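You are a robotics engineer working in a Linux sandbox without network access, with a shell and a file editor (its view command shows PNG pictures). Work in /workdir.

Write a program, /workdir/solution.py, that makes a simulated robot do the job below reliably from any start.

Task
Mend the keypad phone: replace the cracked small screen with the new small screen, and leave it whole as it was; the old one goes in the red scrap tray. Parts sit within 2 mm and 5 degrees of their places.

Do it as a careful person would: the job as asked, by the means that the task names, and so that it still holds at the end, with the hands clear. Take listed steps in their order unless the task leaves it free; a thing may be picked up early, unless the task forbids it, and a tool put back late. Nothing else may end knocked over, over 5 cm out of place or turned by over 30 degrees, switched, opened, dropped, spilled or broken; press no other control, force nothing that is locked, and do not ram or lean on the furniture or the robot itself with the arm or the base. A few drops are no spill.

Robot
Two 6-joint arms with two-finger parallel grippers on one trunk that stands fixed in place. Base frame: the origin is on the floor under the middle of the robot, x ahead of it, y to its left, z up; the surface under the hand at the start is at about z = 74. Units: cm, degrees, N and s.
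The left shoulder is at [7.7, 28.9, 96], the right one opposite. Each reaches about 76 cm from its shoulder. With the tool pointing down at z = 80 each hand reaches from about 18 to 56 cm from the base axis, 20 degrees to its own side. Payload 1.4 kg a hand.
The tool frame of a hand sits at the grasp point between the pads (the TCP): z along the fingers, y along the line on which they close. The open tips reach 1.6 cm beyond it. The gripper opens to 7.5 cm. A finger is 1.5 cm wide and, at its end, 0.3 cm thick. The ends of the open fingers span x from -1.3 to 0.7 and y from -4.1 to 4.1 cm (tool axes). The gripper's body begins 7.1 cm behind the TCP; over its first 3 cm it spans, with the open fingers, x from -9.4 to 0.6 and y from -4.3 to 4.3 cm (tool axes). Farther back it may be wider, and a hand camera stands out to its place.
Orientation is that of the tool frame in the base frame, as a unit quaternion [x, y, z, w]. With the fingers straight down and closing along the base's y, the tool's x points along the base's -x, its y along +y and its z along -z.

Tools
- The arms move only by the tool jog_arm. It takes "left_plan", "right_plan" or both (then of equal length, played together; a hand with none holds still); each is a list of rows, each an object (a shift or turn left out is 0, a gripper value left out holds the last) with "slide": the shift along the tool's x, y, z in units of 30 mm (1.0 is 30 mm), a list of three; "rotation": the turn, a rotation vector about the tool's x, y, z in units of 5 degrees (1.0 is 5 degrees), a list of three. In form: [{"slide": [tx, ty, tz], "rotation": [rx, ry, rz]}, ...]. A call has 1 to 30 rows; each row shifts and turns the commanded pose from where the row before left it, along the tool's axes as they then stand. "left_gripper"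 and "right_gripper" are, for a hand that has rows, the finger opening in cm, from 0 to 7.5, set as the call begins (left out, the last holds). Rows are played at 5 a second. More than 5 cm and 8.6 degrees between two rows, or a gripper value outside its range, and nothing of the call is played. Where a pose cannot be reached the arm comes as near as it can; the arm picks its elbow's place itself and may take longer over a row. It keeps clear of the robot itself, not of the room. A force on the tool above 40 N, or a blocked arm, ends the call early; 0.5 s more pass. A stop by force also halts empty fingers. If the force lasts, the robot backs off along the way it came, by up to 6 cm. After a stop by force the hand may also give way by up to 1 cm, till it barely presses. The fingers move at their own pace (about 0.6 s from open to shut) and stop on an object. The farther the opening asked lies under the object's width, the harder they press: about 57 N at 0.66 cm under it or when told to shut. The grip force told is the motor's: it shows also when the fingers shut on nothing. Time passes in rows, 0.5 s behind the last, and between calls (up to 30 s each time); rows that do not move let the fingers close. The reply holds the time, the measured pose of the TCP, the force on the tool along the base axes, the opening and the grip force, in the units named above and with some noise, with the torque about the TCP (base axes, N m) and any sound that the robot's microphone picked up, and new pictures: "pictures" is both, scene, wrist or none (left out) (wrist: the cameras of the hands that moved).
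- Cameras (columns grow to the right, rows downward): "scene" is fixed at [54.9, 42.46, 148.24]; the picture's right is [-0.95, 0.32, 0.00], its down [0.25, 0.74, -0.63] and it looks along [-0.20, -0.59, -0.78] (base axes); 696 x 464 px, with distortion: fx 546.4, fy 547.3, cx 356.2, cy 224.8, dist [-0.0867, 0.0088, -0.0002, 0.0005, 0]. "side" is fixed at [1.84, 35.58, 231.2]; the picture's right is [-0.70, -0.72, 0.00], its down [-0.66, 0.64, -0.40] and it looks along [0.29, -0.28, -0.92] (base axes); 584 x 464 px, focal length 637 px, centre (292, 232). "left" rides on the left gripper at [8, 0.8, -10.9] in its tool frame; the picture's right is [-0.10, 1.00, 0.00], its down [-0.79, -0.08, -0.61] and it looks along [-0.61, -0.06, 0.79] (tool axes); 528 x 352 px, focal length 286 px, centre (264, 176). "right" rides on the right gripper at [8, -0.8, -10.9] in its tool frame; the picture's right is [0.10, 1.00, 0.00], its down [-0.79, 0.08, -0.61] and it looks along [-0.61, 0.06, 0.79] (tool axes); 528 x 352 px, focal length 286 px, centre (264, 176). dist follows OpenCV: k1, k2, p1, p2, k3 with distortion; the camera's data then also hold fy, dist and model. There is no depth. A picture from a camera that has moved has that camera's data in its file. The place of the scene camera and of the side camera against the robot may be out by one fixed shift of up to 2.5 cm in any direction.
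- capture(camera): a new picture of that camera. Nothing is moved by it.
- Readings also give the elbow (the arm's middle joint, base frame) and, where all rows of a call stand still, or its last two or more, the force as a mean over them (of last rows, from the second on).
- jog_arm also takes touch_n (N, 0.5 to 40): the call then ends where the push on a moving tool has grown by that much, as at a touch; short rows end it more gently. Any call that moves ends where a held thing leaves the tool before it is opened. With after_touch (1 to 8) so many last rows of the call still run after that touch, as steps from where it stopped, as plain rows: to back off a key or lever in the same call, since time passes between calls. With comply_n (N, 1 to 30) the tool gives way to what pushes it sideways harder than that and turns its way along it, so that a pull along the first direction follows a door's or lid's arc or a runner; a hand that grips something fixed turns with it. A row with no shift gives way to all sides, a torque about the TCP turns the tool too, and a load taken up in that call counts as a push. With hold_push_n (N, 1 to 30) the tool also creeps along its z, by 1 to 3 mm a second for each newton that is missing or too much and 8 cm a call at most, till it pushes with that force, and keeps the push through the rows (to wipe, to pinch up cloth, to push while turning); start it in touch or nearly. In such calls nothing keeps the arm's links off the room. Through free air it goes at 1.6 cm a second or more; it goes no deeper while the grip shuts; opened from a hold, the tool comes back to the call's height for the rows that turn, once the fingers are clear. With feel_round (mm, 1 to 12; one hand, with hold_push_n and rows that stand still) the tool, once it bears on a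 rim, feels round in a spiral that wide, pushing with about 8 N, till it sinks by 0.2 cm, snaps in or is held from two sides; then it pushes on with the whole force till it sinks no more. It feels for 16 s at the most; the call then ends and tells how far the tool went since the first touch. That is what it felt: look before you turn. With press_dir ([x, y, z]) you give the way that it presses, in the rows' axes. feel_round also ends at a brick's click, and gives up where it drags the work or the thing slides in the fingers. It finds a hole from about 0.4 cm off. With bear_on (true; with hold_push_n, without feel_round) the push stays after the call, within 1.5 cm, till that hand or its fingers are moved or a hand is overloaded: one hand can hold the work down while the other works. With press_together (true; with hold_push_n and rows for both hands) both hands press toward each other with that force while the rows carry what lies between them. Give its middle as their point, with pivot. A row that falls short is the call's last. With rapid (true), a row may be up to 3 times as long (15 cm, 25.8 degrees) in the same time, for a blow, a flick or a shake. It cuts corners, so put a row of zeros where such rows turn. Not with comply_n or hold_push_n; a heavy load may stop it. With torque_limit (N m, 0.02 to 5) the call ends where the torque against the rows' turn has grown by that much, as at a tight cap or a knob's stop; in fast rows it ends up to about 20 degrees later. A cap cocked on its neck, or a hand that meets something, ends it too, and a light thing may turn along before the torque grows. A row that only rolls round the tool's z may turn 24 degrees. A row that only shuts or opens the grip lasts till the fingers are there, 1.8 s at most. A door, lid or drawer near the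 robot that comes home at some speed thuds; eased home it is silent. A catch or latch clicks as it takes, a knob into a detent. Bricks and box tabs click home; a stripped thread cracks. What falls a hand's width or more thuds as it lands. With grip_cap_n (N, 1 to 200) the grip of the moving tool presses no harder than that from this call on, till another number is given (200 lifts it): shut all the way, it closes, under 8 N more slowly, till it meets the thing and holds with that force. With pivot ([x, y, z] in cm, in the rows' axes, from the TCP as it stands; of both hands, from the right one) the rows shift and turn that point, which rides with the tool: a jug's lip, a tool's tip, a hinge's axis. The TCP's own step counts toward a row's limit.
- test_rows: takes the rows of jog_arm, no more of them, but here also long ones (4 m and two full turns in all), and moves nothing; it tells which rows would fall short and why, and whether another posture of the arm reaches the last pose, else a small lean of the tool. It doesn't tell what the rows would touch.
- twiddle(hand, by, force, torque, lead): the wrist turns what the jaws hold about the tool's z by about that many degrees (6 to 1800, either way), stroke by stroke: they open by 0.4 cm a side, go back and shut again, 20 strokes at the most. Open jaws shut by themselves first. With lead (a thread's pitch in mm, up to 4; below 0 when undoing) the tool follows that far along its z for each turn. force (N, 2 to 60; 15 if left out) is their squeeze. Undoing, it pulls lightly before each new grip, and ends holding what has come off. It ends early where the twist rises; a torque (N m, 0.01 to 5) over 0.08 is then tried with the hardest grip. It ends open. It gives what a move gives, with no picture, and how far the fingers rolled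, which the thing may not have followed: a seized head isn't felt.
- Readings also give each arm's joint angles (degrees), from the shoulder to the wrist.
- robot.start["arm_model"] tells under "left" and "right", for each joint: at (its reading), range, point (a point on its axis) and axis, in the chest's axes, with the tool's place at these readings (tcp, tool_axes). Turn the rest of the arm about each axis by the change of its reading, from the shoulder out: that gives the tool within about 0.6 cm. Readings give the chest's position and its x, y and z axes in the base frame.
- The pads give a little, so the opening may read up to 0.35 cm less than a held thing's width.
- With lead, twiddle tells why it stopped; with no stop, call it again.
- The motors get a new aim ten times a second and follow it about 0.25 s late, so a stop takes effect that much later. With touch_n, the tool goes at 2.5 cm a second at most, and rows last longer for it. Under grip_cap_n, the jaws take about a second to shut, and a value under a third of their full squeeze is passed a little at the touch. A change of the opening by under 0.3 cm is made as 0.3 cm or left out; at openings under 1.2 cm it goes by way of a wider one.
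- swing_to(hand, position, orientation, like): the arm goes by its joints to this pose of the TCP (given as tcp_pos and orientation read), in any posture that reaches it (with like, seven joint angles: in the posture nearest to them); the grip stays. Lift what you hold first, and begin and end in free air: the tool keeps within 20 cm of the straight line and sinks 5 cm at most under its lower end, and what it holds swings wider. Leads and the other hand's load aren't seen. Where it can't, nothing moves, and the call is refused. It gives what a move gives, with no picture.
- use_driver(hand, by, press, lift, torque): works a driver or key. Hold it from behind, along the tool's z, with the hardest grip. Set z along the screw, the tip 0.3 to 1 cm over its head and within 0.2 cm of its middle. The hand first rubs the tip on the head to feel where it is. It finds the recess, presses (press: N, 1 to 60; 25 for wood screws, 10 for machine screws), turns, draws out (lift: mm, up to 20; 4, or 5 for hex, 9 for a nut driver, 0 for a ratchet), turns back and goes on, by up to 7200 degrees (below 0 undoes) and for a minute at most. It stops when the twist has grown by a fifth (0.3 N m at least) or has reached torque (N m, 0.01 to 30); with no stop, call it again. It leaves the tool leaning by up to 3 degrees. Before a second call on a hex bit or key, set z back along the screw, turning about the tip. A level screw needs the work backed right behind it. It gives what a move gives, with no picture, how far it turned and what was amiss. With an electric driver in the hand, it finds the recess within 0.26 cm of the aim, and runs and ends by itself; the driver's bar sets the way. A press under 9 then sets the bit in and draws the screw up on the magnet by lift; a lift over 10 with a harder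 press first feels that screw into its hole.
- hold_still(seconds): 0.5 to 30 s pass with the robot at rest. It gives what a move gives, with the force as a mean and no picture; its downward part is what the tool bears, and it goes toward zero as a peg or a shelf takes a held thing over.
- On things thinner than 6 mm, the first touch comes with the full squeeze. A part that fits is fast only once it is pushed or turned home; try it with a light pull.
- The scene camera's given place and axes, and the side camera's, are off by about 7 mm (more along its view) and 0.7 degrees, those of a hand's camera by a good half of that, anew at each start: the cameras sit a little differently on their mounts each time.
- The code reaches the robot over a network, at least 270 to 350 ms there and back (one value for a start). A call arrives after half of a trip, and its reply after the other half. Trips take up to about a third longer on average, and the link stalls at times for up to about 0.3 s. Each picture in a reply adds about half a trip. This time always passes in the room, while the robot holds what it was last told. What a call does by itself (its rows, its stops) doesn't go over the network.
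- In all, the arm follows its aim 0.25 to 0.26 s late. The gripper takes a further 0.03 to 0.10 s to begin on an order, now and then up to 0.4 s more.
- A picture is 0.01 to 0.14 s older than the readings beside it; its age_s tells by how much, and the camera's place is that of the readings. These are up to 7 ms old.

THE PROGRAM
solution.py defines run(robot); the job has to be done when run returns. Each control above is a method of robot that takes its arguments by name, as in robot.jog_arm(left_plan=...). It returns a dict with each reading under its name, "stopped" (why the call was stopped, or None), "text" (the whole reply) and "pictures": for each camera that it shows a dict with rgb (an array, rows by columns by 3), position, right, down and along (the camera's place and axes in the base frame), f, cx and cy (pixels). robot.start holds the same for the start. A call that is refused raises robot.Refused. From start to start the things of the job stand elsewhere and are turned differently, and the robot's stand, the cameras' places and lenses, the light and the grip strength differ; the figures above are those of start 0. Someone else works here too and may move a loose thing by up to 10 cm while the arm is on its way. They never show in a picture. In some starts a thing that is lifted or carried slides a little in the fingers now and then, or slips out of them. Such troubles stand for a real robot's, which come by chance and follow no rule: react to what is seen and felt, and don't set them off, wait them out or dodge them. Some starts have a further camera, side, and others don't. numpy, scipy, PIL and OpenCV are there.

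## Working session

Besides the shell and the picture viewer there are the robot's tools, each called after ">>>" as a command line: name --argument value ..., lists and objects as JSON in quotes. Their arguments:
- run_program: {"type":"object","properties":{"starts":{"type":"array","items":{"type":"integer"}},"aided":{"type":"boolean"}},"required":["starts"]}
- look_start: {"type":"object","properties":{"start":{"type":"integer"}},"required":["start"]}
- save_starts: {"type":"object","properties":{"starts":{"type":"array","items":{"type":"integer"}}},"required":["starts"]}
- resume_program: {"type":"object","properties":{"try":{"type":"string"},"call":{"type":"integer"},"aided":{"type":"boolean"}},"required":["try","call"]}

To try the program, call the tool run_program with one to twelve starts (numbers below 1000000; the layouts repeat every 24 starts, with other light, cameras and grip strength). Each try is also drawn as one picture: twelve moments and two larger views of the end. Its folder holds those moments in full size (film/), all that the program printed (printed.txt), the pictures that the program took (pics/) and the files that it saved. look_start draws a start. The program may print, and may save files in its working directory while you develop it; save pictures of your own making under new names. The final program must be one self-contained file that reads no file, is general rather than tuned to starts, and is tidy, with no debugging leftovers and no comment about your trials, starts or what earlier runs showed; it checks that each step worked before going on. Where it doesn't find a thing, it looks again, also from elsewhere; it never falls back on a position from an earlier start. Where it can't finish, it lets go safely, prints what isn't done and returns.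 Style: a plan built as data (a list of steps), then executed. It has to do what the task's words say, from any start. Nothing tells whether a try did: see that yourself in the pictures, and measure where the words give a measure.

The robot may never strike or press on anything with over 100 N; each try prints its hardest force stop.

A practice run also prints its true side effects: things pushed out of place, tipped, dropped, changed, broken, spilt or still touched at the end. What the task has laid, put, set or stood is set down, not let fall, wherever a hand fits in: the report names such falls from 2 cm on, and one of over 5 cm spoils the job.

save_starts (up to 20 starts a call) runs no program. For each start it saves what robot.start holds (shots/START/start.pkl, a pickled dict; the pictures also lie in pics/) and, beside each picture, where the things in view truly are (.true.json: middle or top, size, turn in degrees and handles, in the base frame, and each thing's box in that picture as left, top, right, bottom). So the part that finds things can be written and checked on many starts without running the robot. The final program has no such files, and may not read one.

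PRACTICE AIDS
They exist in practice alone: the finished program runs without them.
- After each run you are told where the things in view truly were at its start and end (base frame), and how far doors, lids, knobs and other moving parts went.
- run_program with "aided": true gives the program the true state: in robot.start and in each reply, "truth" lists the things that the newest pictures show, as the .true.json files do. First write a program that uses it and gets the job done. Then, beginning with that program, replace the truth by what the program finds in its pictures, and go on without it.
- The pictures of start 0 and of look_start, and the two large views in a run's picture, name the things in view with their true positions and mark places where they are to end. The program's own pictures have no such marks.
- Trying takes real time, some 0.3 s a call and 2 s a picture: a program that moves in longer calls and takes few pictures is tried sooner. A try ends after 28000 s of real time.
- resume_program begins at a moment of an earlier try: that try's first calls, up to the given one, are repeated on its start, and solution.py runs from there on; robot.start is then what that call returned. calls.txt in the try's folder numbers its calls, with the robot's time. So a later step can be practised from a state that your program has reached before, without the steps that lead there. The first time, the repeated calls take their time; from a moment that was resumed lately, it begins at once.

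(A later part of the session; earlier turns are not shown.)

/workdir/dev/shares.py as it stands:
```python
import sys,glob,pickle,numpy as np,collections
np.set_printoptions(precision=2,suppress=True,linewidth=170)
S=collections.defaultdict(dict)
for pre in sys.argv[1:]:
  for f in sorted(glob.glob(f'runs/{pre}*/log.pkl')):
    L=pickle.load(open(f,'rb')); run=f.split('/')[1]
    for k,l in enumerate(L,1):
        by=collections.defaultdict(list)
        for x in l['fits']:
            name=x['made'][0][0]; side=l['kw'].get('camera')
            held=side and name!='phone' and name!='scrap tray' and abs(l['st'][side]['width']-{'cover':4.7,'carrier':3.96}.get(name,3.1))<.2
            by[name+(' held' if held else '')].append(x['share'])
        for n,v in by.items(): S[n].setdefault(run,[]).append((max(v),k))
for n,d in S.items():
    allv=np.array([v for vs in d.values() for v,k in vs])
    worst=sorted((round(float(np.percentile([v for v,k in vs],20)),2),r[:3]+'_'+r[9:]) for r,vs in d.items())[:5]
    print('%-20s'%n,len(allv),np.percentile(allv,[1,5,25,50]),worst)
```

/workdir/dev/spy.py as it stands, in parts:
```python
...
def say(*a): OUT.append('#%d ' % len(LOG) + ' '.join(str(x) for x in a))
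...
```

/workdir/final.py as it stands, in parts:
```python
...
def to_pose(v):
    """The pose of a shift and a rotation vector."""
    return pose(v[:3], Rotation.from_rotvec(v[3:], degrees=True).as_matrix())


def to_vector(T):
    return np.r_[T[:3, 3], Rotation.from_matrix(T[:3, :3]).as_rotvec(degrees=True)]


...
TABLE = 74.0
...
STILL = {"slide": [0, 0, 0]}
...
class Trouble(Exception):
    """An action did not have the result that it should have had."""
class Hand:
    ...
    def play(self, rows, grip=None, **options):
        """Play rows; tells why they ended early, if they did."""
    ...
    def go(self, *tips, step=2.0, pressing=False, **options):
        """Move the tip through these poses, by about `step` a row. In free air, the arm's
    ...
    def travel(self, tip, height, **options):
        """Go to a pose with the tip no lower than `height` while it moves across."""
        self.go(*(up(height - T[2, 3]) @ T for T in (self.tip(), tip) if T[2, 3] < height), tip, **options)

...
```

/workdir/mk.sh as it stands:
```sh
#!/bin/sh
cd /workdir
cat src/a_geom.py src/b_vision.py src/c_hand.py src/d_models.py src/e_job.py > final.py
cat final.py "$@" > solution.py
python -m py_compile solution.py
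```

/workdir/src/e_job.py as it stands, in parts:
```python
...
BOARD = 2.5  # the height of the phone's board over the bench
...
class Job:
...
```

```bash
cd /workdir && python dev/shares.py 044; grep -h "see carrier.*seat\|see cover.*seat" runs/044*/trace.txt | sed 's/tip.*seat/seat/' | cut -c1-120 | sort -k3,3; for f in runs/044*/trace.txt; do awk '/== insert .* carrier/{f=1;n=0} /== (pick|fit)/{if(f)print FILENAME,n,l; f=0} f && /see phone.*carrier \[/{n++; l=$0}' $f | cut -c1-140; done
cat > dev/drop.py <<'EOF'
# dev only: lets the carrier fall on the way, to exercise the recovery
RNG = []
plain_carry = Job.carry
SEEN = []
def carry(j, hand, part, goal):
    if not RNG:
        RNG.append(np.random.default_rng(zlib.crc32(hand.robot.start['pictures']['left']['rgb'].tobytes()) + SALT))
        RNG.append(1 + RNG[0].integers(2))
    if part.name == 'carrier':
        SEEN.append(1)
        if len(SEEN) == RNG[1]:
            tip, here = goal @ inv(part.held), hand.tip()
            f = RNG[0].uniform(0.2, 0.8)
            height = TABLE + BOARD + part.clearance + (tip - goal)[2, 3]
            def at(f):
                T = here @ to_pose(f * to_vector(inv(here) @ tip)); T[2, 3] = height
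                return T
            hand.travel(at(f), height)
            try: hand.go(at(f + 0.35), step=2.5, grip=part.width + 0.8)
            except Trouble: pass
            hand.play([STILL] * 5, grip=0)
            say('INJECTED DROP', part.name, len(SEEN), '%.2f' % f, hand.width)
            print('injected drop', len(SEEN), '%.2f' % f)
            raise Trouble('dropped')
    return plain_carry(j, hand, part, goal)
Job.carry = carry
SALT = 0
EOF
./mk.sh dev/spy.py dev/drop.py
```

```text
phone                256 [0.78 0.82 0.93 0.96] [(0.87, '044_4'), (0.9, '044_1'), (0.91, '044_6'), (0.94, '044_228'), (0.95, '044_221')]
new screen           38 [0.37 0.94 1.   1.  ] [(0.97, '044_6'), (0.98, '044_4'), (0.99, '044_0'), (1.0, '044_1'), (1.0, '044_221')]
scrap tray           19 [1. 1. 1. 1.] [(1.0, '044_0'), (1.0, '044_1'), (1.0, '044_221'), (1.0, '044_228'), (1.0, '044_4')]
cover held           59 [0.78 0.83 0.95 0.99] [(0.86, '044_228'), (0.95, '044_0'), (0.95, '044_1'), (0.95, '044_221'), (0.95, '044_4')]
cover                36 [0.91 0.94 0.99 1.  ] [(0.94, '044_228'), (0.99, '044_0'), (0.99, '044_221'), (1.0, '044_1'), (1.0, '044_4')]
carrier held         64 [0.74 0.78 0.81 0.86] [(0.77, '044_1'), (0.8, '044_221'), (0.8, '044_4'), (0.83, '044_0'), (0.84, '044_228')]
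carrier              32 [0.85 0.86 0.94 0.98] [(0.91, '044_4'), (0.93, '044_228'), (0.96, '044_221'), (0.96, '044_6'), (0.97, '044_0')]
cracked screen held  36 [0.82 0.89 1.   1.  ] [(0.97, '044_0'), (0.97, '044_228'), (1.0, '044_1'), (1.0, '044_221'), (1.0, '044_4')]
cracked screen       32 [0.95 0.97 0.98 0.98] [(0.98, '044_1'), (0.98, '044_221'), (0.98, '044_4'), (0.98, '044_6'), (0.99, '044_228')]
new screen held      61 [0.97 1.   1.   1.  ] [(1.0, '044_0'), (1.0, '044_1'), (1.0, '044_221'), (1.0, '044_228'), (1.0, '044_4')]
#137 see carrier 0.86 seat [-0.02 -0.01 -0.01  0.38 -0.05  0.34] 
#182 see carrier 0.97 seat [ 0.05 -0.   -0.04  0.17 -0.11 -0.01] 
#185 see carrier 0.86 seat [-0.05 -0.02  0.03 -0.31  0.18  0.06] 
#187 see carrier 0.89 seat [-0.01 -0.03  0.02  0.1   0.11  0.26] 
#187 see carrier 0.90 seat [ 0.05 -0.02 -0.03 -0.41 -0.03 -0.12] 
#212 see carrier 0.84 seat [-0.02 -0.    0.    0.15  0.08 -0.1 ] 
#159 see cover 0.94 seat [ 0.06  0.03  0.09 -0.6   0.04  0.  ] 
#171 see cover 0.99 seat [ 0.01  0.03 -0.02 -0.24 -0.06 -0.01] 
#209 see cover 1.00 seat [ 0.04 -0.01  0.1  -0.37 -0.03 -0.13] 
#209 see cover 1.00 seat [-0.01  0.06  0.11 -0.04  0.07  0.31] 
#214 see cover 0.98 seat [ 0.04  0.    0.11  0.03  0.02 -0.17] 
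#215 see cover 0.99 seat [ 0.01 -0.04  0.09 -0.62 -0.16  0.  ] 
#221 see cover 1.00 seat [-0.02  0.03 -0.02 -0.2   0.06  0.27] 
#222 see cover 1.00 seat [-0.01  0.01 -0.    0.06  0.17  0.04] 
#227 see cover 1.00 seat [-0.   -0.01 -0.02 -0.4  -0.13  0.26] 
#227 see cover 1.00 seat [-0.01 -0.01 -0.   -0.09 -0.01 -0.09] 
#238 see cover 1.00 seat [ 0.02 -0.03  0.09 -0.53  0.16 -0.16] 
#250 see cover 1.00 seat [-0.    0.01 -0.03 -0.19  0.28  0.13] 
runs/044_start0/trace.txt 8 #177 see phone 0.99  carrier [ 0.06  0.04  0.11  0.12 -0.26 -0.07] F [-0.9, -0.2, 7.1] 
runs/044_start1/trace.txt 9 #180 see phone 0.95  carrier [-0.03 -0.03  0.05  0.11 -0.06 -0.02] F [-4.1, 3.1, 2.7] 
runs/044_start221/trace.txt 6 #182 see phone 0.95  carrier [ 0.07 -0.01  0.1   0.15 -0.72 -0.13] F [-4.6, 2.2, 10.4] 
runs/044_start228/trace.txt 4 #132 see phone 0.96  carrier [ 0.04 -0.07  0.1   0.07 -0.24  0.08] F [-3.9, 0.6, 5.9] 
runs/044_start4/trace.txt 5 #207 see phone 0.97  carrier [ 0.02 -0.01  0.1  -0.01 -0.03 -0.06] F [-2.0, 0.5, 4.1] 
runs/044_start6/trace.txt 8 #182 see phone 0.97  carrier [ 0.01 -0.06  0.13  0.12 -0.13 -0.01] F [-3.4, 0.5, 13.5] 
```

>>> run_program --starts '[8,9,10,11,12,13,14,15]' --aided true

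```text
start 8: the program ran to its end; ended at 679 s after 374 calls; force stops 0; side effects: none; picture: runs/045_start8/film.png
truly, at the start (base frame, cm): new small screen middle [49.8, 17.9, 75.3], turned -69.0 degrees; steel carrier middle [51.0, -6.0, 76.9], turned -90.0 degrees; keypad middle [48.4, -6.0, 77.4], turned -90.0 degrees; keypad phone body middle [51.0, -6.0, 76.3], turned -90.0 degrees; blue phone cover middle [51.0, -6.0, 77.0], turned -90.0 degrees; cracked small screen middle [53.6, -6.0, 76.8], turned -90.0 degrees; red scrap tray top [52.2, -25.2, 74.4], turned -119.0 degrees; red scrap tray middle [52.2, -25.2, 74.5], turned -119.0 degrees; blue parts tray middle [49.8, 17.9, 74.5], turned -69.0 degrees; phone clamp middle [51.0, -6.0, 75.2], turned -90.0 degrees
truly, at the end (base frame, cm): new small screen middle [53.6, -6.0, 76.8], turned -90.0 degrees; steel carrier middle [51.0, -6.0, 76.9], turned -90.0 degrees; keypad middle [48.4, -6.0, 77.4], turned -90.0 degrees; keypad phone body middle [51.0, -6.0, 76.3], turned -90.0 degrees; blue phone cover middle [51.0, -6.0, 77.0], turned -90.0 degrees; cracked small screen middle [52.3, -25.2, 74.6], turned -84.0 degrees; red scrap tray top [52.2, -25.2, 74.4], turned -119.0 degrees; red scrap tray middle [52.2, -25.2, 74.5], turned -119.0 degrees; blue parts tray middle [49.8, 17.9, 74.5], turned -69.0 degrees; phone clamp middle [51.0, -6.0, 75.2], turned -90.0 degrees
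injected drop 1 0.64
take the carrier off with the keypad on it: dropped
The phone is mended.

start 9: the program ran to its end; ended at 435 s after 300 calls; force stops 0; side effects: none; picture: runs/045_start9/film.png
truly, at the start (base frame, cm): new small screen middle [49.4, 22.6, 75.3], turned -69.0 degrees; steel carrier middle [51.0, 4.0, 76.9], turned -90.0 degrees; keypad middle [48.4, 4.0, 77.4], turned -90.0 degrees; keypad phone body middle [51.0, 4.0, 76.3], turned -90.0 degrees; blue phone cover middle [51.0, 4.0, 77.0], turned -90.0 degrees; cracked small screen middle [53.6, 4.0, 76.8], turned -90.0 degrees; red scrap tray top [44.8, -17.0, 74.4], turned -57.0 degrees; blue parts tray middle [49.4, 22.6, 74.5], turned -69.0 degrees; red scrap tray middle [44.8, -17.0, 74.5], turned -57.0 degrees; phone clamp middle [51.0, 4.0, 75.2], turned -90.0 degrees
truly, at the end (base frame, cm): new small screen middle [53.6, 4.0, 76.8], turned -90.0 degrees; steel carrier middle [51.0, 4.0, 76.9], turned -90.0 degrees; keypad middle [48.4, 4.0, 77.4], turned -90.0 degrees; keypad phone body middle [51.0, 4.0, 76.3], turned -90.0 degrees; blue phone cover middle [51.0, 4.0, 77.0], turned -90.0 degrees; cracked small screen middle [45.7, -17.0, 74.6], turned -72.0 degrees; red scrap tray top [44.9, -16.9, 74.4], turned -57.0 degrees; red scrap tray middle [44.9, -16.9, 74.5], turned -57.0 degrees; blue parts tray middle [49.4, 22.6, 74.5], turned -69.0 degrees; phone clamp middle [51.0, 4.0, 75.2], turned -90.0 degrees
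injected drop 2 0.32
put the carrier back: dropped
put the keypad back if it has come off the carrier: the keypad is not where it was
The phone is mended.

start 10: the program ran to its end; ended at 453 s after 298 calls; force stops 0; side effects: none; picture: runs/045_start10/film.png
truly, at the start (base frame, cm): new small screen middle [53.6, 24.8, 75.3], turned -110.0 degrees; steel carrier middle [51.0, 9.0, 76.9], turned -90.0 degrees; keypad middle [48.4, 9.0, 77.4], turned -90.0 degrees; keypad phone body middle [51.0, 9.0, 76.3], turned -90.0 degrees; blue phone cover middle [51.0, 9.0, 77.0], turned -90.0 degrees; cracked small screen middle [53.6, 9.0, 76.8], turned -90.0 degrees; red scrap tray top [52.7, -14.4, 74.4], turned -61.0 degrees; red scrap tray middle [52.7, -14.4, 74.5], turned -61.0 degrees; blue parts tray middle [53.6, 24.8, 74.5], turned -110.0 degrees; phone clamp middle [51.0, 9.0, 75.2], turned -90.0 degrees
truly, at the end (base frame, cm): new small screen middle [53.6, 9.0, 76.8], turned -90.0 degrees; steel carrier middle [51.0, 9.0, 76.9], turned -90.0 degrees; keypad middle [48.4, 9.0, 77.4], turned -90.0 degrees; keypad phone body middle [51.0, 9.0, 76.3], turned -90.0 degrees; blue phone cover middle [51.0, 9.0, 77.0], turned -90.0 degrees; cracked small screen middle [52.9, -14.4, 74.6], turned -73.0 degrees; red scrap tray top [52.7, -14.4, 74.4], turned -61.0 degrees; blue parts tray middle [53.6, 24.8, 74.5], turned -110.0 degrees; red scrap tray middle [52.7, -14.4, 74.5], turned -61.0 degrees; phone clamp middle [51.0, 9.0, 75.2], turned -90.0 degrees
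injected drop 2 0.56
put the carrier back: dropped
The phone is mended.

start 11: the program ran to its end; ended at 467 s after 281 calls; force stops 0; side effects: none; picture: runs/045_start11/film.png
truly, at the start (base frame, cm): new small screen middle [56.6, 14.2, 75.3], turned -106.0 degrees; keypad middle [48.4, -6.0, 77.4], turned -90.0 degrees; keypad phone body middle [51.0, -6.0, 76.3], turned -90.0 degrees; blue phone cover middle [51.0, -6.0, 77.0], turned -90.0 degrees; cracked small screen middle [53.6, -6.0, 76.8], turned -90.0 degrees; red scrap tray top [45.7, -20.4, 74.4], turned -83.0 degrees; red scrap tray middle [45.7, -20.4, 74.5], turned -83.0 degrees; phone clamp middle [51.0, -6.0, 75.2], turned -90.0 degrees; blue parts tray middle [56.6, 14.2, 74.5], turned -106.0 degrees
truly, at the end (base frame, cm): new small screen middle [53.6, -6.0, 76.8], turned -90.0 degrees; steel carrier middle [51.0, -6.0, 76.9], turned -90.0 degrees; keypad middle [48.4, -6.0, 77.4], turned -90.0 degrees; keypad phone body middle [51.0, -6.0, 76.3], turned -90.0 degrees; blue phone cover middle [51.0, -6.0, 77.0], turned -90.0 degrees; cracked small screen middle [45.9, -20.6, 74.6], turned -78.0 degrees; red scrap tray top [45.7, -20.4, 74.4], turned -83.0 degrees; red scrap tray middle [45.7, -20.4, 74.5], turned -83.0 degrees; phone clamp middle [51.0, -6.0, 75.2], turned -90.0 degrees; blue parts tray middle [56.6, 14.2, 74.5], turned -106.0 degrees
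injected drop 1 0.72
take the carrier off with the keypad on it: dropped
fit the new screen: the new screen is not where it was
The phone is mended.

start 12: the program ran to its end; ended at 297 s after 197 calls; force stops 0; side effects: none; picture: runs/045_start12/film.png
truly, at the start (base frame, cm): new small screen middle [50.0, 27.4, 75.3], turned -94.0 degrees; steel carrier middle [51.0, 14.0, 76.9], turned -90.0 degrees; keypad middle [48.4, 14.0, 77.4], turned -90.0 degrees; keypad phone body middle [51.0, 14.0, 76.3], turned -90.0 degrees; blue phone cover middle [51.0, 14.0, 77.0], turned -90.0 degrees; cracked small screen middle [53.6, 14.0, 76.8], turned -90.0 degrees; red scrap tray top [45.8, -1.9, 74.4], turned -120.0 degrees; red scrap tray middle [45.8, -1.9, 74.5], turned -120.0 degrees; blue parts tray middle [50.0, 27.4, 74.5], turned -94.0 degrees; phone clamp middle [51.0, 14.0, 75.2], turned -90.0 degrees
truly, at the end (base frame, cm): new small screen middle [53.6, 14.0, 76.8], turned -90.0 degrees; steel carrier middle [51.0, 14.0, 76.9], turned -90.0 degrees; keypad middle [48.4, 14.0, 77.4], turned -90.0 degrees; keypad phone body middle [51.0, 14.0, 76.3], turned -90.0 degrees; blue phone cover middle [51.0, 14.0, 77.0], turned -90.0 degrees; cracked small screen middle [45.8, -2.1, 74.6], turned -131.0 degrees; red scrap tray top [45.8, -1.9, 74.4], turned -120.0 degrees; blue parts tray middle [50.0, 27.4, 74.5], turned -94.0 degrees; phone clamp middle [51.0, 14.0, 75.2], turned -90.0 degrees; red scrap tray middle [45.8, -1.9, 74.5], turned -120.0 degrees
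injected drop 1 0.77
take the carrier off with the keypad on it: dropped
The phone is mended.

start 13: the program ran to its end; ended at 451 s after 305 calls; force stops 0; side effects: none; picture: runs/045_start13/film.png
truly, at the start (base frame, cm): new small screen middle [51.3, 19.2, 75.3], turned -65.0 degrees; steel carrier middle [51.0, -6.0, 76.9], turned -90.0 degrees; keypad middle [48.4, -6.0, 77.4], turned -90.0 degrees; keypad phone body middle [51.0, -6.0, 76.3], turned -90.0 degrees; blue phone cover middle [51.0, -6.0, 77.0], turned -90.0 degrees; cracked small screen middle [53.6, -6.0, 76.8], turned -90.0 degrees; red scrap tray top [49.8, -26.9, 74.4], turned -109.0 degrees; phone clamp middle [51.0, -6.0, 75.2], turned -90.0 degrees; red scrap tray middle [49.8, -26.9, 74.5], turned -109.0 degrees; blue parts tray middle [51.3, 19.2, 74.5], turned -65.0 degrees
truly, at the end (base frame, cm): new small screen middle [52.7, -6.4, 76.8], turned -90.0 degrees; steel carrier middle [50.1, -6.5, 76.9], turned -90.0 degrees; keypad middle [47.5, -6.5, 77.4], turned -90.0 degrees; keypad phone body middle [50.1, -6.5, 76.3], turned -90.0 degrees; blue phone cover middle [50.1, -6.5, 77.0], turned -90.0 degrees; cracked small screen middle [49.8, -27.0, 74.6], turned -86.0 degrees; red scrap tray top [49.8, -26.9, 74.4], turned -109.0 degrees; red scrap tray middle [49.8, -26.9, 74.5], turned -109.0 degrees; blue parts tray middle [51.3, 19.2, 74.5], turned -65.0 degrees; phone clamp middle [50.1, -6.5, 75.2], turned -90.0 degrees
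take the cover off: the cover does not come free
injected drop 1 0.37
take the carrier off with the keypad on it: dropped
The phone is mended.

start 14: the program ran to its end; ended at 422 s after 288 calls; force stops 0; side effects: none; picture: runs/045_start14/film.png
truly, at the start (base frame, cm): new small screen middle [47.6, 28.7, 75.3], turned -79.0 degrees; steel carrier middle [51.0, 4.0, 76.9], turned -90.0 degrees; keypad middle [48.4, 4.0, 77.4], turned -90.0 degrees; keypad phone body middle [51.0, 4.0, 76.3], turned -90.0 degrees; blue phone cover middle [51.0, 4.0, 77.0], turned -90.0 degrees; cracked small screen middle [53.6, 4.0, 76.8], turned -90.0 degrees; red scrap tray top [52.4, -13.2, 74.4], turned -82.0 degrees; phone clamp middle [51.0, 4.0, 75.2], turned -90.0 degrees; blue parts tray middle [47.6, 28.7, 74.5], turned -79.0 degrees; red scrap tray middle [52.4, -13.2, 74.5], turned -82.0 degrees
truly, at the end (base frame, cm): new small screen middle [53.6, 4.0, 76.8], turned -90.0 degrees; steel carrier middle [51.0, 4.0, 76.9], turned -90.0 degrees; keypad middle [48.4, 4.0, 77.4], turned -90.0 degrees; keypad phone body middle [51.0, 4.0, 76.3], turned -90.0 degrees; blue phone cover middle [51.0, 4.0, 77.0], turned -90.0 degrees; cracked small screen middle [52.5, -13.2, 74.6], turned -73.0 degrees; red scrap tray top [52.4, -13.2, 74.4], turned -82.0 degrees; blue parts tray middle [47.6, 28.7, 74.5], turned -79.0 degrees; red scrap tray middle [52.4, -13.2, 74.5], turned -82.0 degrees; phone clamp middle [51.0, 4.0, 75.2], turned -90.0 degrees
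injected drop 2 0.33
put the carrier back: dropped
The phone is mended.

start 15: the program ran to its end; ended at 439 s after 300 calls; force stops 0; side effects: none; picture: runs/045_start15/film.png
truly, at the start (base frame, cm): new small screen middle [50.4, 33.0, 75.3], turned -94.0 degrees; steel carrier middle [56.0, 14.0, 76.9], turned -90.0 degrees; keypad middle [53.4, 14.0, 77.4], turned -90.0 degrees; keypad phone body middle [56.0, 14.0, 76.3], turned -90.0 degrees; blue phone cover middle [56.0, 14.0, 77.0], turned -90.0 degrees; cracked small screen middle [58.6, 14.0, 76.8], turned -90.0 degrees; red scrap tray top [51.2, -8.2, 74.4], turned -73.0 degrees; blue parts tray middle [50.4, 33.0, 74.5], turned -94.0 degrees; phone clamp middle [56.0, 14.0, 75.2], turned -90.0 degrees; red scrap tray middle [51.2, -8.2, 74.5], turned -73.0 degrees
truly, at the end (base frame, cm): new small screen middle [58.6, 14.0, 76.8], turned -90.0 degrees; steel carrier middle [56.0, 14.0, 76.9], turned -90.0 degrees; keypad middle [53.5, 13.9, 77.4], turned -90.0 degrees; keypad phone body middle [56.0, 14.0, 76.3], turned -90.0 degrees; blue phone cover middle [56.0, 14.0, 77.0], turned -90.0 degrees; cracked small screen middle [51.4, -8.2, 74.6], turned -66.0 degrees; red scrap tray top [51.2, -8.2, 74.4], turned -73.0 degrees; blue parts tray middle [50.4, 33.0, 74.5], turned -94.0 degrees; red scrap tray middle [51.2, -8.2, 74.5], turned -73.0 degrees; phone clamp middle [56.0, 14.0, 75.2], turned -90.0 degrees
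injected drop 1 0.57
take the carrier off with the keypad on it: dropped
The phone is mended.
```

```bash
cd /workdir && ls && cat mk.sh && wc -l src/* && ls dev && ls -d */045* */*/045* 2>/dev/null | head -20
```

```text
__pycache__
dev
final.py
final_v034.py
lay.py
mk.sh
pics
runs
shots
solution.py
src
src_v034
src_v040
start0
#!/bin/sh
cd /workdir
cat src/a_geom.py src/b_vision.py src/c_hand.py src/d_models.py src/e_job.py > final.py
cat final.py "$@" > solution.py
python -m py_compile solution.py
  103 src/a_geom.py
  249 src/b_vision.py
  194 src/c_hand.py
   78 src/d_models.py
  539 src/e_job.py
 1163 total
D1.pkl
D2.pkl
D3.pkl
F.pkl
ba.py
bare.py
base0.py
body.py
bundle.py
cams.npy
cams.py
carrier.pkl
cedges.py
cedges2.py
cedges3.py
cedges4.py
collect.py
cols.npy
drop.py
e1.py
e2.py
e3.py
ease.py
ed.py
edgestat.py
elbow.py
evalsearch.py
evalspot.py
evalspot.txt
evs2.py
evs3.py
far.pkl
film.py
final_024.py
final_before_tidy.py
fit1.py
fits.py
fric.py
ins.py
kin.py
klearn.py
like.py
lst.py
mock.py
mock_034_start212.txt
mock_034_start220.txt
mock_035_start230.txt
mock_035_start231.txt
mock_035_start235.txt
mock_log.pkl
mock_trace.txt
mont.py
moved.py
near.py
nearlay.py
off.py
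ortho.py
p_body.py
p_reach.py
p_settle.py
pm.py
replay.py
rng.py
shares.py
short.py
slide.py
spot_cover.pkl
spot_new_screen.pkl
spot_phone.pkl
spot_scrap_tray.pkl
spy.py
src_before_tidy
src_separate
srch.py
still.py
t1.py
t10.py
t11.py
t12.py
t2.py
t3.py
t4.py
t5.py
t6.py
t7.py
t8.py
t9.py
teach.py
vis0.py
window.py
x0.py
x1.py
x2.py
x3.py
x4.py
runs/045_start10
runs/045_start11
runs/045_start12
runs/045_start13
runs/045_start14
runs/045_start15
runs/045_start8
runs/045_start9
```

```bash
cd /workdir && cat src/e_job.py
```

```text
# ---------------------------------------------------------------- the job

GOOD_FIT, SURE_FIT = 0.55, 0.85  # shares of a model's edges that are met in a picture
# How far a thing may be from where it is expected.
JUST_SEEN = spread(0.03, 0.03, 0.01, 0.03, 0.03, 0.1)
NEAR_SEAT = spread(0.2, 0.2, 0.2, 2, 2, 2)
LEFT_THERE = spread(1, 1, 0.03, 0.05, 0.05, 3)
ANYWHERE = spread(2, 2, 1, 8, 8, 8)
HELD_FAST = spread(0.06, 0.04, 0.06, 0.2, 0.6, 0.2)
HAS_SLID = spread(0.5, 0.1, 0.5, 3, 8, 3)
# Searches round an expected pose: how many pixels aside, with which turns, and at which scales.
YAWS, SCALES = (-8, -4, 0, 4, 8), (0.88, 0.94, 1, 1.06, 1.12)
SMALL_SCAN = 8, [(0, 0, 0)], [1]
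WIDE_SCAN = 36, [(0, 0, yaw) for yaw in YAWS], SCALES
TILT_SCAN = 36, [(*lean, yaw) for lean in ((0, 0), (-15, 0), (15, 0), (0, -12), (0, 12)) for yaw in YAWS], SCALES
CLEAR_RANGE = 32  # from farther off, one part is too easily taken for another
FREE_HEIGHT = TABLE + 7
AT_EASE = 50  # degrees of elbow bend
TRIES = 8


class Thing:
    """Something on the bench; `levels` are the heights over the bench at which it is sought."""

    def __init__(self, name, model, levels=(0,)):
        self.name, self.model, self.levels = name, model, levels
        self.place, self.seen_by, self.lost = None, None, False
        self.riders, self.twins, self.decoys = [], [], []

    def shape(self, unsure=None):
        """The thing's model with the parts that sit on it; one whose seating is unsure only hides."""
        model = Model().add(self.model, (0, 0, 0))
        for part in self.riders:
            if part.seated:
                model.add(part.shape(unsure), part.seat[:3, 3], edges=part is not unsure)
        return model

    def top(self):
        """The uppermost part that sits on the thing, or else the thing itself."""
        return next((part.top() for part in reversed(self.riders) if part.seated), self)

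    def covers(self, points, margin=0.0):
        return (np.abs(apply(inv(self.place), points)[..., :2]) < self.model.extent() + margin).all(-1)

    def missing(self):
        """Mark the thing as one to look for, and return the trouble to raise."""
        self.lost = True
        return Trouble(f"the {self.name} is not where it was")


class Part(Thing):
    """A part of the phone. `seat` is its pose on its `base`: from `entry` over it the part begins to slide in, and
    `clearance` over it it is free to move across. `grip` is the pose of the fingertips on it, give or take
    `leeway` in height. While a hand is its `holder`, `held` is its pose in that hand's tip frame."""

    def __init__(self, name, model, base, seat, entry, clearance, grip, leeway, width, squeeze, seated=True):
        super().__init__(name, model, levels=(0, 1.2, 2.5, 3.5))
        self.base, self.seat, self.entry, self.clearance = base, seat, entry, clearance
        self.grip, self.leeway, self.width, self.squeeze = grip, leeway, width, squeeze
        self.seated, self.holder, self.held = seated, None, None
        base.riders.append(self)

    def home(self):
        return self.base.place @ self.seat

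    def seat_error(self):
        return to_vector(inv(self.home()) @ self.place)


BOARD = 2.5  # the height of the phone's board over the bench
SCREEN = dict(seat=flat(2.6, 0, BOARD), entry=0.15, clearance=1.0,
              grip=flat(-0.4, 0, 0.24), leeway=0.13, width=3.1, squeeze=35)
CARRIER = dict(seat=up(BOARD), entry=0.25, clearance=1.3,
               grip=flat(-0.8, 0, 0.37), leeway=0.06, width=4.0, squeeze=FULL_SQUEEZE)
KEYPAD = dict(seat=flat(-2.6, 0, 0.6), entry=0.08, clearance=1.6,
              grip=flat(-0.4, 0, 0.46), leeway=0.07, width=3.0, squeeze=30)
COVER = dict(seat=up(BOARD - 0.05), entry=0.4, clearance=1.8,
             grip=flat(-0.4, 0, 0.52), leeway=0.14, width=4.7, squeeze=45)
STACK = "new", "carrier", "keypad", "cover"  # the mended phone, from its board up


class Job:
    def __init__(self, robot):
        self.hands = [Hand(robot, side) for side in ("left", "right")]
        self.worker, self.active = self.hands[0], list(self.hands)
        self.bare = np.zeros(BENCH.shape[:2], bool)
        self.clamp, self.tray = Thing("phone", clamp_model()), Thing("scrap tray", tray_model())
        old = Part("cracked screen", screen_model(CRACKED_GLASS), self.clamp, **SCREEN)
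        new = Part("new screen", screen_model(GOOD_GLASS), self.clamp, **SCREEN, seated=False)
        carrier = Part("carrier", carrier_model(), self.clamp, **CARRIER)
        keypad = Part("keypad", keypad_model(), carrier, **KEYPAD)
        cover = Part("cover", cover_model(), self.clamp, **COVER)
        self.parts = dict(old=old, new=new, carrier=carrier, keypad=keypad, cover=cover)
        old.twins, new.twins = [new], [old]
        new.model.rows = old.model.rows  # what is learnt of one screen's edges holds for both
        self.things = self.clamp, self.tray, *self.parts.values()

    def hands_from(self, first):
        return sorted(self.hands, key=lambda hand: hand is not first)

    # ---- seeing

    def update_places(self):
        for part in self.parts.values():
            if part.holder:
                part.place = part.holder.tip() @ part.held
            elif part.seated and part.base.place is not None:
                part.place = part.home()

    def fits(self, hand, view, thing, doubt, scan=SMALL_SCAN, unsure=None):
        """Fit a thing in the picture near its known place; tells whether it is there."""
        self.update_places()
        held = [(part.shape(), inv(hand.camera()) @ part.place) for part in self.parts.values() if part.holder]
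        place, share = hand.sight(view, thing.shape(unsure), thing.place, doubt, held, scan)
        if share > GOOD_FIT:
            thing.place, thing.seen_by = place, hand
            self.update_places()
        return share > GOOD_FIT

    def see(self, hand, view, thing, *args, unsure=None):
        """Fit a thing that has to be there. If it fits only without the part on top of it, that has left its seat."""
        if not self.fits(hand, view, thing, *args, unsure=unsure):
            top = thing.top()
            if top is not thing and not unsure and self.fits(hand, view, thing, *args, unsure=top):
                top.seated, thing = False, top
            raise thing.missing()

    def see_held(self, hand, part):
        """Measure how the part sits in the fingers, where it may have slid. Returns the picture,
        or None if the part cannot be made out in it."""
        if hand.width < part.width - 1:
            raise Trouble(f"the {part.name} has left the fingers")
        view, model = hand.look(), part.shape()
        expected = inv(hand.mount) @ TIP @ part.held
        fits = [view.refine(model, expected, expected, HELD_FAST, reaches=(4, 3, 2, 2))]
        if quality(fits[0]) < 0.7:
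            guesses = (view.scan(model, expected @ pose(R=turn("y", pitch)), 24) for pitch in (0, -6, 6, -14, 14))
            fits += [view.refine(model, guess, expected, HAS_SLID) for guess in guesses]
        T, _, share = max(fits, key=lambda fit: quality(fit) + 0.2 * (fit is fits[0] and quality(fit) > GOOD_FIT))
        if share < GOOD_FIT:
            return None
        part.held = inv(TIP) @ hand.mount @ T
        return view

    def may_lie_at(self, thing, points):
        """A thing is not sought where its twin lies, or where something else has been mistaken for it.
        Nor is a screen sought on the phone while the keypad, which looks much like one, sits in it."""
        taken = thing.decoys + [twin.place for twin in thing.twins if twin.place is not None]
        free = np.all([norm(points[..., :2] - place[:2, 3], axis=-1) > 4.5 for place in taken], axis=0)
        return free & ~self.clamp.covers(points) if thing.twins and self.parts["carrier"].seated else free

    def spot_in(self, hand, view, thing):
        """Search the whole picture for a thing by its colours; returns a rough place or None."""
        allowed = self.may_lie_at(thing, BENCH)
        hits = (view.search(hand.camera(), thing.model, TABLE + level, allowed) for level in thing.levels)
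        place, score = max(hits, key=quality)
        return place if score > 0.3 else None

    def identify(self, hand, view, thing, framed):
        """Confirm a thing by its edges where its colours show, and measure how it lies.
        At least the share `framed` of it has to be within the picture."""
        before = thing.place, thing.seen_by, hand.errors, hand.doubt
        thing.place, loose = self.spot_in(hand, view, thing), isinstance(thing, Part)
        doubt, scan = (ANYWHERE, TILT_SCAN) if loose else (4 * LEFT_THERE, WIDE_SCAN)
        near = thing.place is not None and (not loose or norm((thing.place - hand.camera())[:3, 3]) < CLEAR_RANGE)
        found = (near and self.fits(hand, view, thing, doubt, scan) and self.may_lie_at(thing, thing.place[:3, 3])
                 and view.frames(apply(inv(hand.camera()) @ thing.place, thing.model.at)).mean() >= framed)
        if found and loose and tilt_of(thing.place) < 3:
            thing.place = levelled(thing.place, thing.place[2, 3])
            found = self.fits(hand, view, thing, LEFT_THERE + spread(0, 0, 0.5, 0, 0, 0))
        if not found:
            thing.place, thing.seen_by, hand.errors, hand.doubt = before
        return found

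    def home_in(self, hand, view, thing):
        """Go up to where a thing's colours show in this picture and identify it, if need be from higher up."""
        for higher, framed in (0, 0.8), (4, 0.8), (6, 0.65):
            rough = view and self.spot_in(hand, view, thing)
            if rough is None:
                return False
            view = self.look_at(hand, rough, 3 + 1.1 * thing.model.extent()[0] + higher)
            if view and self.identify(hand, view, thing, framed):
                return True
        thing.decoys.append(rough)
        return False

    def find(self, thing, first):
        """Look for a thing: near where it was, then all over the bench, and with either hand."""
        for hand in self.hands_from(first):
            stations = [] if thing.place is None else [(levelled(thing.place, TABLE), height) for height in (12, 18)]
            stations += [(flat(x, hand.sign * y, TABLE), 19) for x, y in ((50, 12), (50, 30), (37, 4), (39, 22))]
            found = any(self.home_in(hand, self.look_at(hand, *station), thing) for station in stations)
            thing.decoys.clear()
            if found:
                thing.lost = False
                return
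        raise Trouble(f"the {thing.name} is not to be seen")

    def locate(self, hand, thing):
        """Each arm's readings err in their own way, so a hand has to have seen for itself what it works on."""
        if thing.seen_by is not hand:
            self.find(thing, hand)

    def look_at(self, hand, target, height, opening=OPEN):
        """A picture from this height over the target, or from as near there as the arm gets."""
        viewpoint = hand.viewpoint(target, max(height, FREE_HEIGHT - target[2, 3]))
        if viewpoint is None:
            return None
        self.take_turn(hand)
        with suppress(Trouble):
            hand.travel(viewpoint, FREE_HEIGHT, grip=opening)
        return hand.look()

    def map_bench(self, hand, near):
        """Note where the mat is bare around this point."""
        if view := self.look_at(hand, flat(*near, TABLE), 17, opening=1.5):
            like = view.from_above(hand.camera(), MAT, TABLE, np.nan)
            self.bare = np.where(np.isnan(like), self.bare, like > 0.25)

    def free_spot(self, part, near, *ways):
        """The place on the bare mat, closest to `near`, at which each of these hands can take its grip on the part."""
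        bare = self.bare.copy()
        for thing in self.things:
            if thing is not part and thing.place is not None:
                bare &= ~thing.covers(BENCH + (0, 0, TABLE), 0.5)
        size = 2 * ((part.model.extent() + (1.0, 2.0)) / CELL).astype(int) + 1
        spots = BENCH[cv2.blur(np.float32(bare), tuple(size[::-1]), borderType=cv2.BORDER_CONSTANT) > 0.99][::7]
        for x, y, _ in spots[np.argsort(norm(spots[:, :2] - near, axis=1))][:300]:
            places = [flat(x + ahead, y, TABLE) for ahead in (-1, 1)]
            if all(hand.ease(*(places @ grip)) > AT_EASE + 10 for hand, grip in ways):
                return flat(x, y, TABLE)
        raise Trouble(f"there is no free place for the {part.name}")

    # ---- handling

    def take_turn(self, hand):
        """Move the other hand out of the way."""
        for other in self.active:
            if other is not hand:
                other.travel(flat(28, other.sign * 28, TABLE + 20), FREE_HEIGHT)
        self.active = [hand]

    def see_part(self, hand, part, *args, **options):
        """Measure a part that is about to be taken; a seated one is measured by way of the phone."""
        view = hand.look()
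        self.see(hand, view, self.clamp if part.seated else part, *args, **options)
        return view

    def reach_round(self, hand, part, grip):
        """Bring the open fingers down on both sides of the part. Returns the last picture."""
        for count in range(8):
            hand.go(up(0.4) @ part.place @ grip, part.place @ grip, step=0.4)
            view = self.see_part(hand, part, JUST_SEEN, unsure=part)
            miss = (inv(part.place @ grip) @ hand.tip())[:3, 3]
            if (np.abs(miss) < (0.4, 0.25, part.leeway)).all():
                return view
            if count % 2 and miss[2] > (0.3 if count == 1 else part.leeway):
                # A finger stands on a neighbour: ease that away, and come down with a narrower opening.
                if not part.seated:
                    hand.grip(min(part.width + 2.6, OPEN))
                hand.go(up(1.5) @ part.place @ grip, step=0.6)
                hand.go(up(1.2) @ part.place @ grip, grip=part.width + 0.6)
                self.see_part(hand, part, JUST_SEEN)
        raise Trouble(f"the fingers do not get round the {part.name}")

    def pick(self, hand, part, grip):
        """Close the fingers on the part's sides, just over the phone's rim if it sits in it, and lift it."""
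        self.locate(hand, self.clamp if part.seated else part)
        self.update_places()
        self.take_turn(hand)
        opening = part.width + 1.1
        hand.travel(up(3.5) @ part.place @ grip, FREE_HEIGHT, grip=opening)
        self.see_part(hand, part, LEFT_THERE + NEAR_SEAT * (tilt_of(part.place) > 2), WIDE_SCAN)
        hand.go(up(1.2) @ part.place @ grip, step=0.6)
        self.see_part(hand, part, JUST_SEEN)
        for _ in range(5):
            view = self.reach_round(hand, part, grip)
            for shown in [part] if part.twins else part.riders:  # learn how a screen or the keypad looks in its seat
                if part.seated and shown.seated:
                    view.learn(shown.model, inv(hand.camera()) @ shown.place)
            hand.grip(0, grip_cap_n=part.squeeze)
            if abs(hand.width - part.width) < 0.15:
                break
            grip = up(0.04 if hand.width > part.width else -0.04) @ grip
            hand.grip(opening)
        else:
            raise Trouble(f"the fingers get no hold of the {part.name}")
        start, seated = hand.tip(), part.seated
        part.holder, part.held, part.seated = hand, inv(start) @ part.place, False
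        hand.go(up(part.clearance) @ start, step=0.4, pressing=True)
        if (hand.tip() - start)[2, 3] < 0.45 * part.clearance:  # the fingers have caught what lies under it too
            hand.go(start, step=0.4, pressing=True)
            self.let_go(hand, part, 0, 1.1)
            part.seated, part.grip = seated, up(part.leeway / 2) @ part.grip
            raise Trouble(f"the {part.name} does not come free")
        self.see_held(hand, part)

    def carry(self, hand, part, goal):
        """Take the held part across, just high enough to clear the phone, to a pose."""
        tip = goal @ inv(part.held)
        hand.travel(tip, TABLE + BOARD + part.clearance + (tip - goal)[2, 3])
        return self.see_held(hand, part)

    def let_go(self, hand, part, relief, gap):
        """Take the push off the part, open the fingers by `gap`, and lift them clear."""
        hand.go(up(relief) @ hand.tip(), pressing=True)
        part.place, part.holder = hand.tip() @ part.held, None
        hand.grip(part.width + gap)
        with suppress(Trouble):  # the robot may stop here, taking the part that stays behind for a lost one
            hand.go(up(1.0) @ hand.tip(), step=0.8)
        hand.go(up(2.5) @ hand.tip(), step=0.8)

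    def set_down(self, hand, part, spot):
        """Lower the held part till it touches, let go, and see where it has come to lie."""
        if not hand.ease(spot @ inv(part.held), up(3) @ spot @ inv(part.held)):
            part.held = inv(part.grip)
        self.carry(hand, part, up(1.5) @ spot)
        for touch in 4, 6, 9:  # the joints' friction may be mistaken for a light touch
            hand.go(up(-0.9) @ spot @ inv(part.held), step=0.2, pressing=True, touch_n=touch)
            self.see_held(hand, part)
            self.update_places()
            if part.place[2, 3] < spot[2, 3] + 0.5:
                break
        if part.place[2, 3] > spot[2, 3] + 1.1:
            self.bare &= ~part.covers(BENCH + (0, 0, TABLE))
            raise Trouble(f"something is in the way of the {part.name}")
        self.let_go(hand, part, 0.15, 1.0)
        part.place = levelled(part.place, spot[2, 3])
        self.see(hand, hand.look(), part, LEFT_THERE + spread(0, 0, 0.1, 0, 0, 0), WIDE_SCAN)

    def fetch(self, hand, part):
        """Get a part into this hand. If it lies out of easy reach, it is first moved to the middle
        of the bench, with the other hand or with a steeper or flatter grip."""

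        def ease(way):
            helper, grip = way
            return min(helper.ease(part.place @ grip, up(3.5) @ part.place @ grip), AT_EASE)

        self.update_places()
        grips = [part.grip @ pose(R=turn("y", lean)) for lean in (0, 22, -15, 30)]
        ways = [(helper, grip) for grip in grips for helper in self.hands_from(hand)]
        helper, grip = (self.worker, part.grip) if part.seated else max(ways, key=ease)
        if helper is not hand or not np.allclose(grip, part.grip):
            near = (36, 0) if helper is not hand else (36, hand.sign * 12)
            self.map_bench(helper, near)
            spot = self.free_spot(part, near, (hand, part.grip), (helper, grip))
            self.pick(helper, part, grip)
            self.set_down(helper, part, spot)
        self.pick(hand, part, part.grip)

    def insert(self, hand, part):
        """Line the held part up over its seat, press it in, and try again a little aside if it catches on a rim."""

        def measure(view, *args):
            if view is None:
                raise Trouble(f"the {part.name} has turned in the fingers")
            self.see(hand, view, self.clamp, *args)
            return part.seat_error()

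        def move(*offsets, **options):
            hand.go(*(part.home() @ offset @ inv(part.held) for offset in offsets), **options)
            return measure(self.see_held(hand, part), JUST_SEEN)

        beside = flat(-1, 5.5 * hand.sign, part.clearance)
        measure(self.carry(hand, part, part.home() @ beside), LEFT_THERE, WIDE_SCAN)
        move(up(part.clearance), step=0.8)
        for count, aside in enumerate((0, 0, -0.08, 0.08, 0, -0.14, 0.14, 0)):
            inside = part.entry * (0.5 + 0.05 * count)
            for _ in range(6):
                miss = move(flat(aside, 0, part.entry + 0.25), step=0.3)
                if norm(miss[:2] - (aside, 0)) < 0.07 and abs(miss[5]) < 0.7:
                    break
            miss = move(flat(aside, 0, -0.25), step=0.12, pressing=True)
            if miss[2] >= inside and norm(miss[:2]) < 0.12:
                miss = move(flat(aside, 0, -0.55), step=0.12, pressing=True)
            if miss[2] < inside:
                return
        raise Trouble(f"the {part.name} does not go into its seat")

    def check_seat(self, hand, part, height):
        """See that the part sits in its place, no more than `height` too high."""
        view = hand.look()
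        self.see(hand, view, self.clamp, JUST_SEEN, unsure=part)
        part.seated = False
        self.see(hand, view, part, NEAR_SEAT)
        miss = part.seat_error()
        part.seated = bool(norm(miss[:2]) < 0.15 and miss[2] < part.entry * 0.6 and norm(miss[3:]) < 2.5)
        if not part.seated or miss[2] > height:
            raise Trouble(f"the {part.name} does not sit right")

    def regroup(self):
        """After a trouble: empty the hands, and look for what has been lost sight of."""
        self.update_places()
        for part in self.parts.values():
            if hand := part.holder:
                hand.play([STILL] * 4)
                if hand.width < part.width - 1:
                    part.holder, part.lost = None, True
                else:
                    self.set_down(hand, part, self.free_spot(part, (36, hand.sign * 8), (hand, part.grip)))
        self.rescue_keypad()
        for thing in self.things:
            if thing.lost:
                self.find(thing, self.active[0])

    def rescue_keypad(self):
        """The keypad lies loosely in the carrier's frame. Once the carrier has fallen or been moved, the keypad
        is no longer trusted to sit there: it is laid aside, to be fitted by itself."""
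        keypad, carrier = self.parts["keypad"], self.parts["carrier"]
        if keypad.lost or keypad.seated and carrier.lost:
            keypad.seated, keypad.lost = False, True
            self.find(keypad, self.active[0])
            if carrier.lost:
                carrier.place = keypad.place @ inv(keypad.seat)
        if not keypad.seated:
            self.put_aside("keypad")

    def retire(self):
        """Put down what is still held, and take both hands clear."""
        for part in self.parts.values():
            if hand := part.holder:
                hand.play(hand.rows_to(up(-4) @ hand.tip(), 0.2) if hand.ease(up(-4) @ hand.tip()) else [], touch_n=4)
                hand.grip(part.width + 1.2)
        with suppress(Trouble):
            self.take_turn(None)

    # ---- the steps of the plan; each does what is still to be done of it

    def survey(self):
        """Find the things, and give the work on the phone to the hand that reaches it better."""
        ease = {}
        for hand, thing in zip(self.hands, (self.parts["new"], self.tray)):
            self.find(self.clamp, hand)
            ease[hand] = hand.ease(self.parts["new"].home())
            self.find(thing, hand)
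        self.worker = max(ease, key=ease.get)

    def put_aside(self, name):
        """Take a part off the phone and lay it on the mat."""
        part, near = self.parts[name], (36, self.worker.sign * 14)
        if part.seated or part.base.covers(part.place[:3, 3], 3.0):
            self.locate(self.worker, self.clamp)
            self.map_bench(self.worker, near)
            spot = self.free_spot(part, near, (self.worker, part.grip))
            self.fetch(self.worker, part)
            self.set_down(self.worker, part, spot)

    def scrap(self, name):
        """Lay a part in the scrap tray."""
        part, tray = self.parts[name], self.tray

        def over_tray(hand, height):
            return flat(*tray.place[:2, 3], TABLE + height, np.clip(hand.bearing(tray.place), -45, 45))

        if part.seated or not tray.covers(part.place[:3, 3], -3.0):
            hand = max(self.hands_from(self.worker), key=lambda hand: min(hand.ease(over_tray(hand, 3.5)), AT_EASE))
            self.locate(hand, tray)
            self.fetch(hand, part)
            view = self.carry(hand, part, over_tray(hand, 3.5)) or hand.look()
            if not (self.fits(hand, view, tray, LEFT_THERE, WIDE_SCAN) or self.identify(hand, view, tray, 0.4)):
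                raise tray.missing()
            self.set_down(hand, part, over_tray(hand, 0.4))
        if not tray.covers(part.place[:3, 3], -3.0):
            raise Trouble(f"the {part.name} is not in the {tray.name}")

    def recheck_scrap(self, name):
        """Look at the tray afresh, and put the part back in it if it has been moved out."""
        for thing in self.tray, self.parts[name]:
            self.find(thing, self.tray.seen_by)
        self.scrap(name)

    def fit(self, name):
        """Put a part in its seat in the phone, and before it any that has come off from under it."""
        hand = self.worker
        for part in map(self.parts.get, STACK[:STACK.index(name) + 1]):
            if not part.seated:
                self.locate(hand, self.clamp)
                self.fetch(hand, part)
                self.insert(hand, part)
                self.let_go(hand, part, 0.05, 0.5)
                part.seated = True
                self.check_seat(hand, part, part.entry)

    def snap_shut(self, name):
        """Press the part home with shut fingers, on the bridge between its windows, and see that it is flush."""
        part, hand = self.parts[name], self.worker
        self.fit(name)
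        bridge = flat(0.15, 0, 1.1)
        self.take_turn(hand)
        hand.travel(up(2.5) @ part.home() @ bridge, FREE_HEIGHT, grip=0)
        hand.grip(0)
        self.see(hand, hand.look(), self.clamp, LEFT_THERE, WIDE_SCAN, unsure=part)
        for lift in 0.8, 0.3:
            hand.go(up(lift) @ part.home() @ bridge, step=0.4)
            self.see(hand, hand.look(), self.clamp, JUST_SEEN, unsure=part)
        for push in 18, 22, 26, 30:
            hand.play([STILL] * 5, hold_push_n=push, press_dir=list(hand.tool()[:3, :3].T @ (0, 0, -1.0)))
            if "snap" in hand.reply["text"]:
                break
        for lift in 2.5, 2.0:
            hand.go(up(lift) @ part.home() @ bridge, step=0.6)
        hand.grip(OPEN)
        self.check_seat(hand, part, 0.06)


PLAN = [
    ("find the phone, the scrap tray and the new screen", Job.survey),
    ("take the cover off", Job.put_aside, "cover"),
    ("take the carrier off with the keypad on it", Job.put_aside, "carrier"),
    ("put the cracked screen in the scrap tray", Job.scrap, "old"),
    ("fit the new screen", Job.fit, "new"),
    ("put the carrier back", Job.fit, "carrier"),
    ("put the keypad back if it has come off the carrier", Job.fit, "keypad"),
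    ("put the cover back", Job.fit, "cover"),
    ("press the cover home", Job.snap_shut, "cover"),
    ("see that the cracked screen is still in the scrap tray", Job.recheck_scrap, "old"),
]


def attempt(job, title, step, *arguments):
    """Do one step of the plan, regrouping after each trouble; tells whether it got done."""
    for _ in range(TRIES):
        try:
            job.regroup()
            step(job, *arguments)
            return True
        except Trouble as trouble:
            print(f"{title}: {trouble}")
    return False


def run(robot):
    job, steps = Job(robot), list(PLAN)
    while steps and attempt(job, *steps[0]):
        steps.pop(0)
    job.retire()
    print("Not done: " + "; ".join(title for title, *_ in steps) if steps else "The phone is mended.")
```

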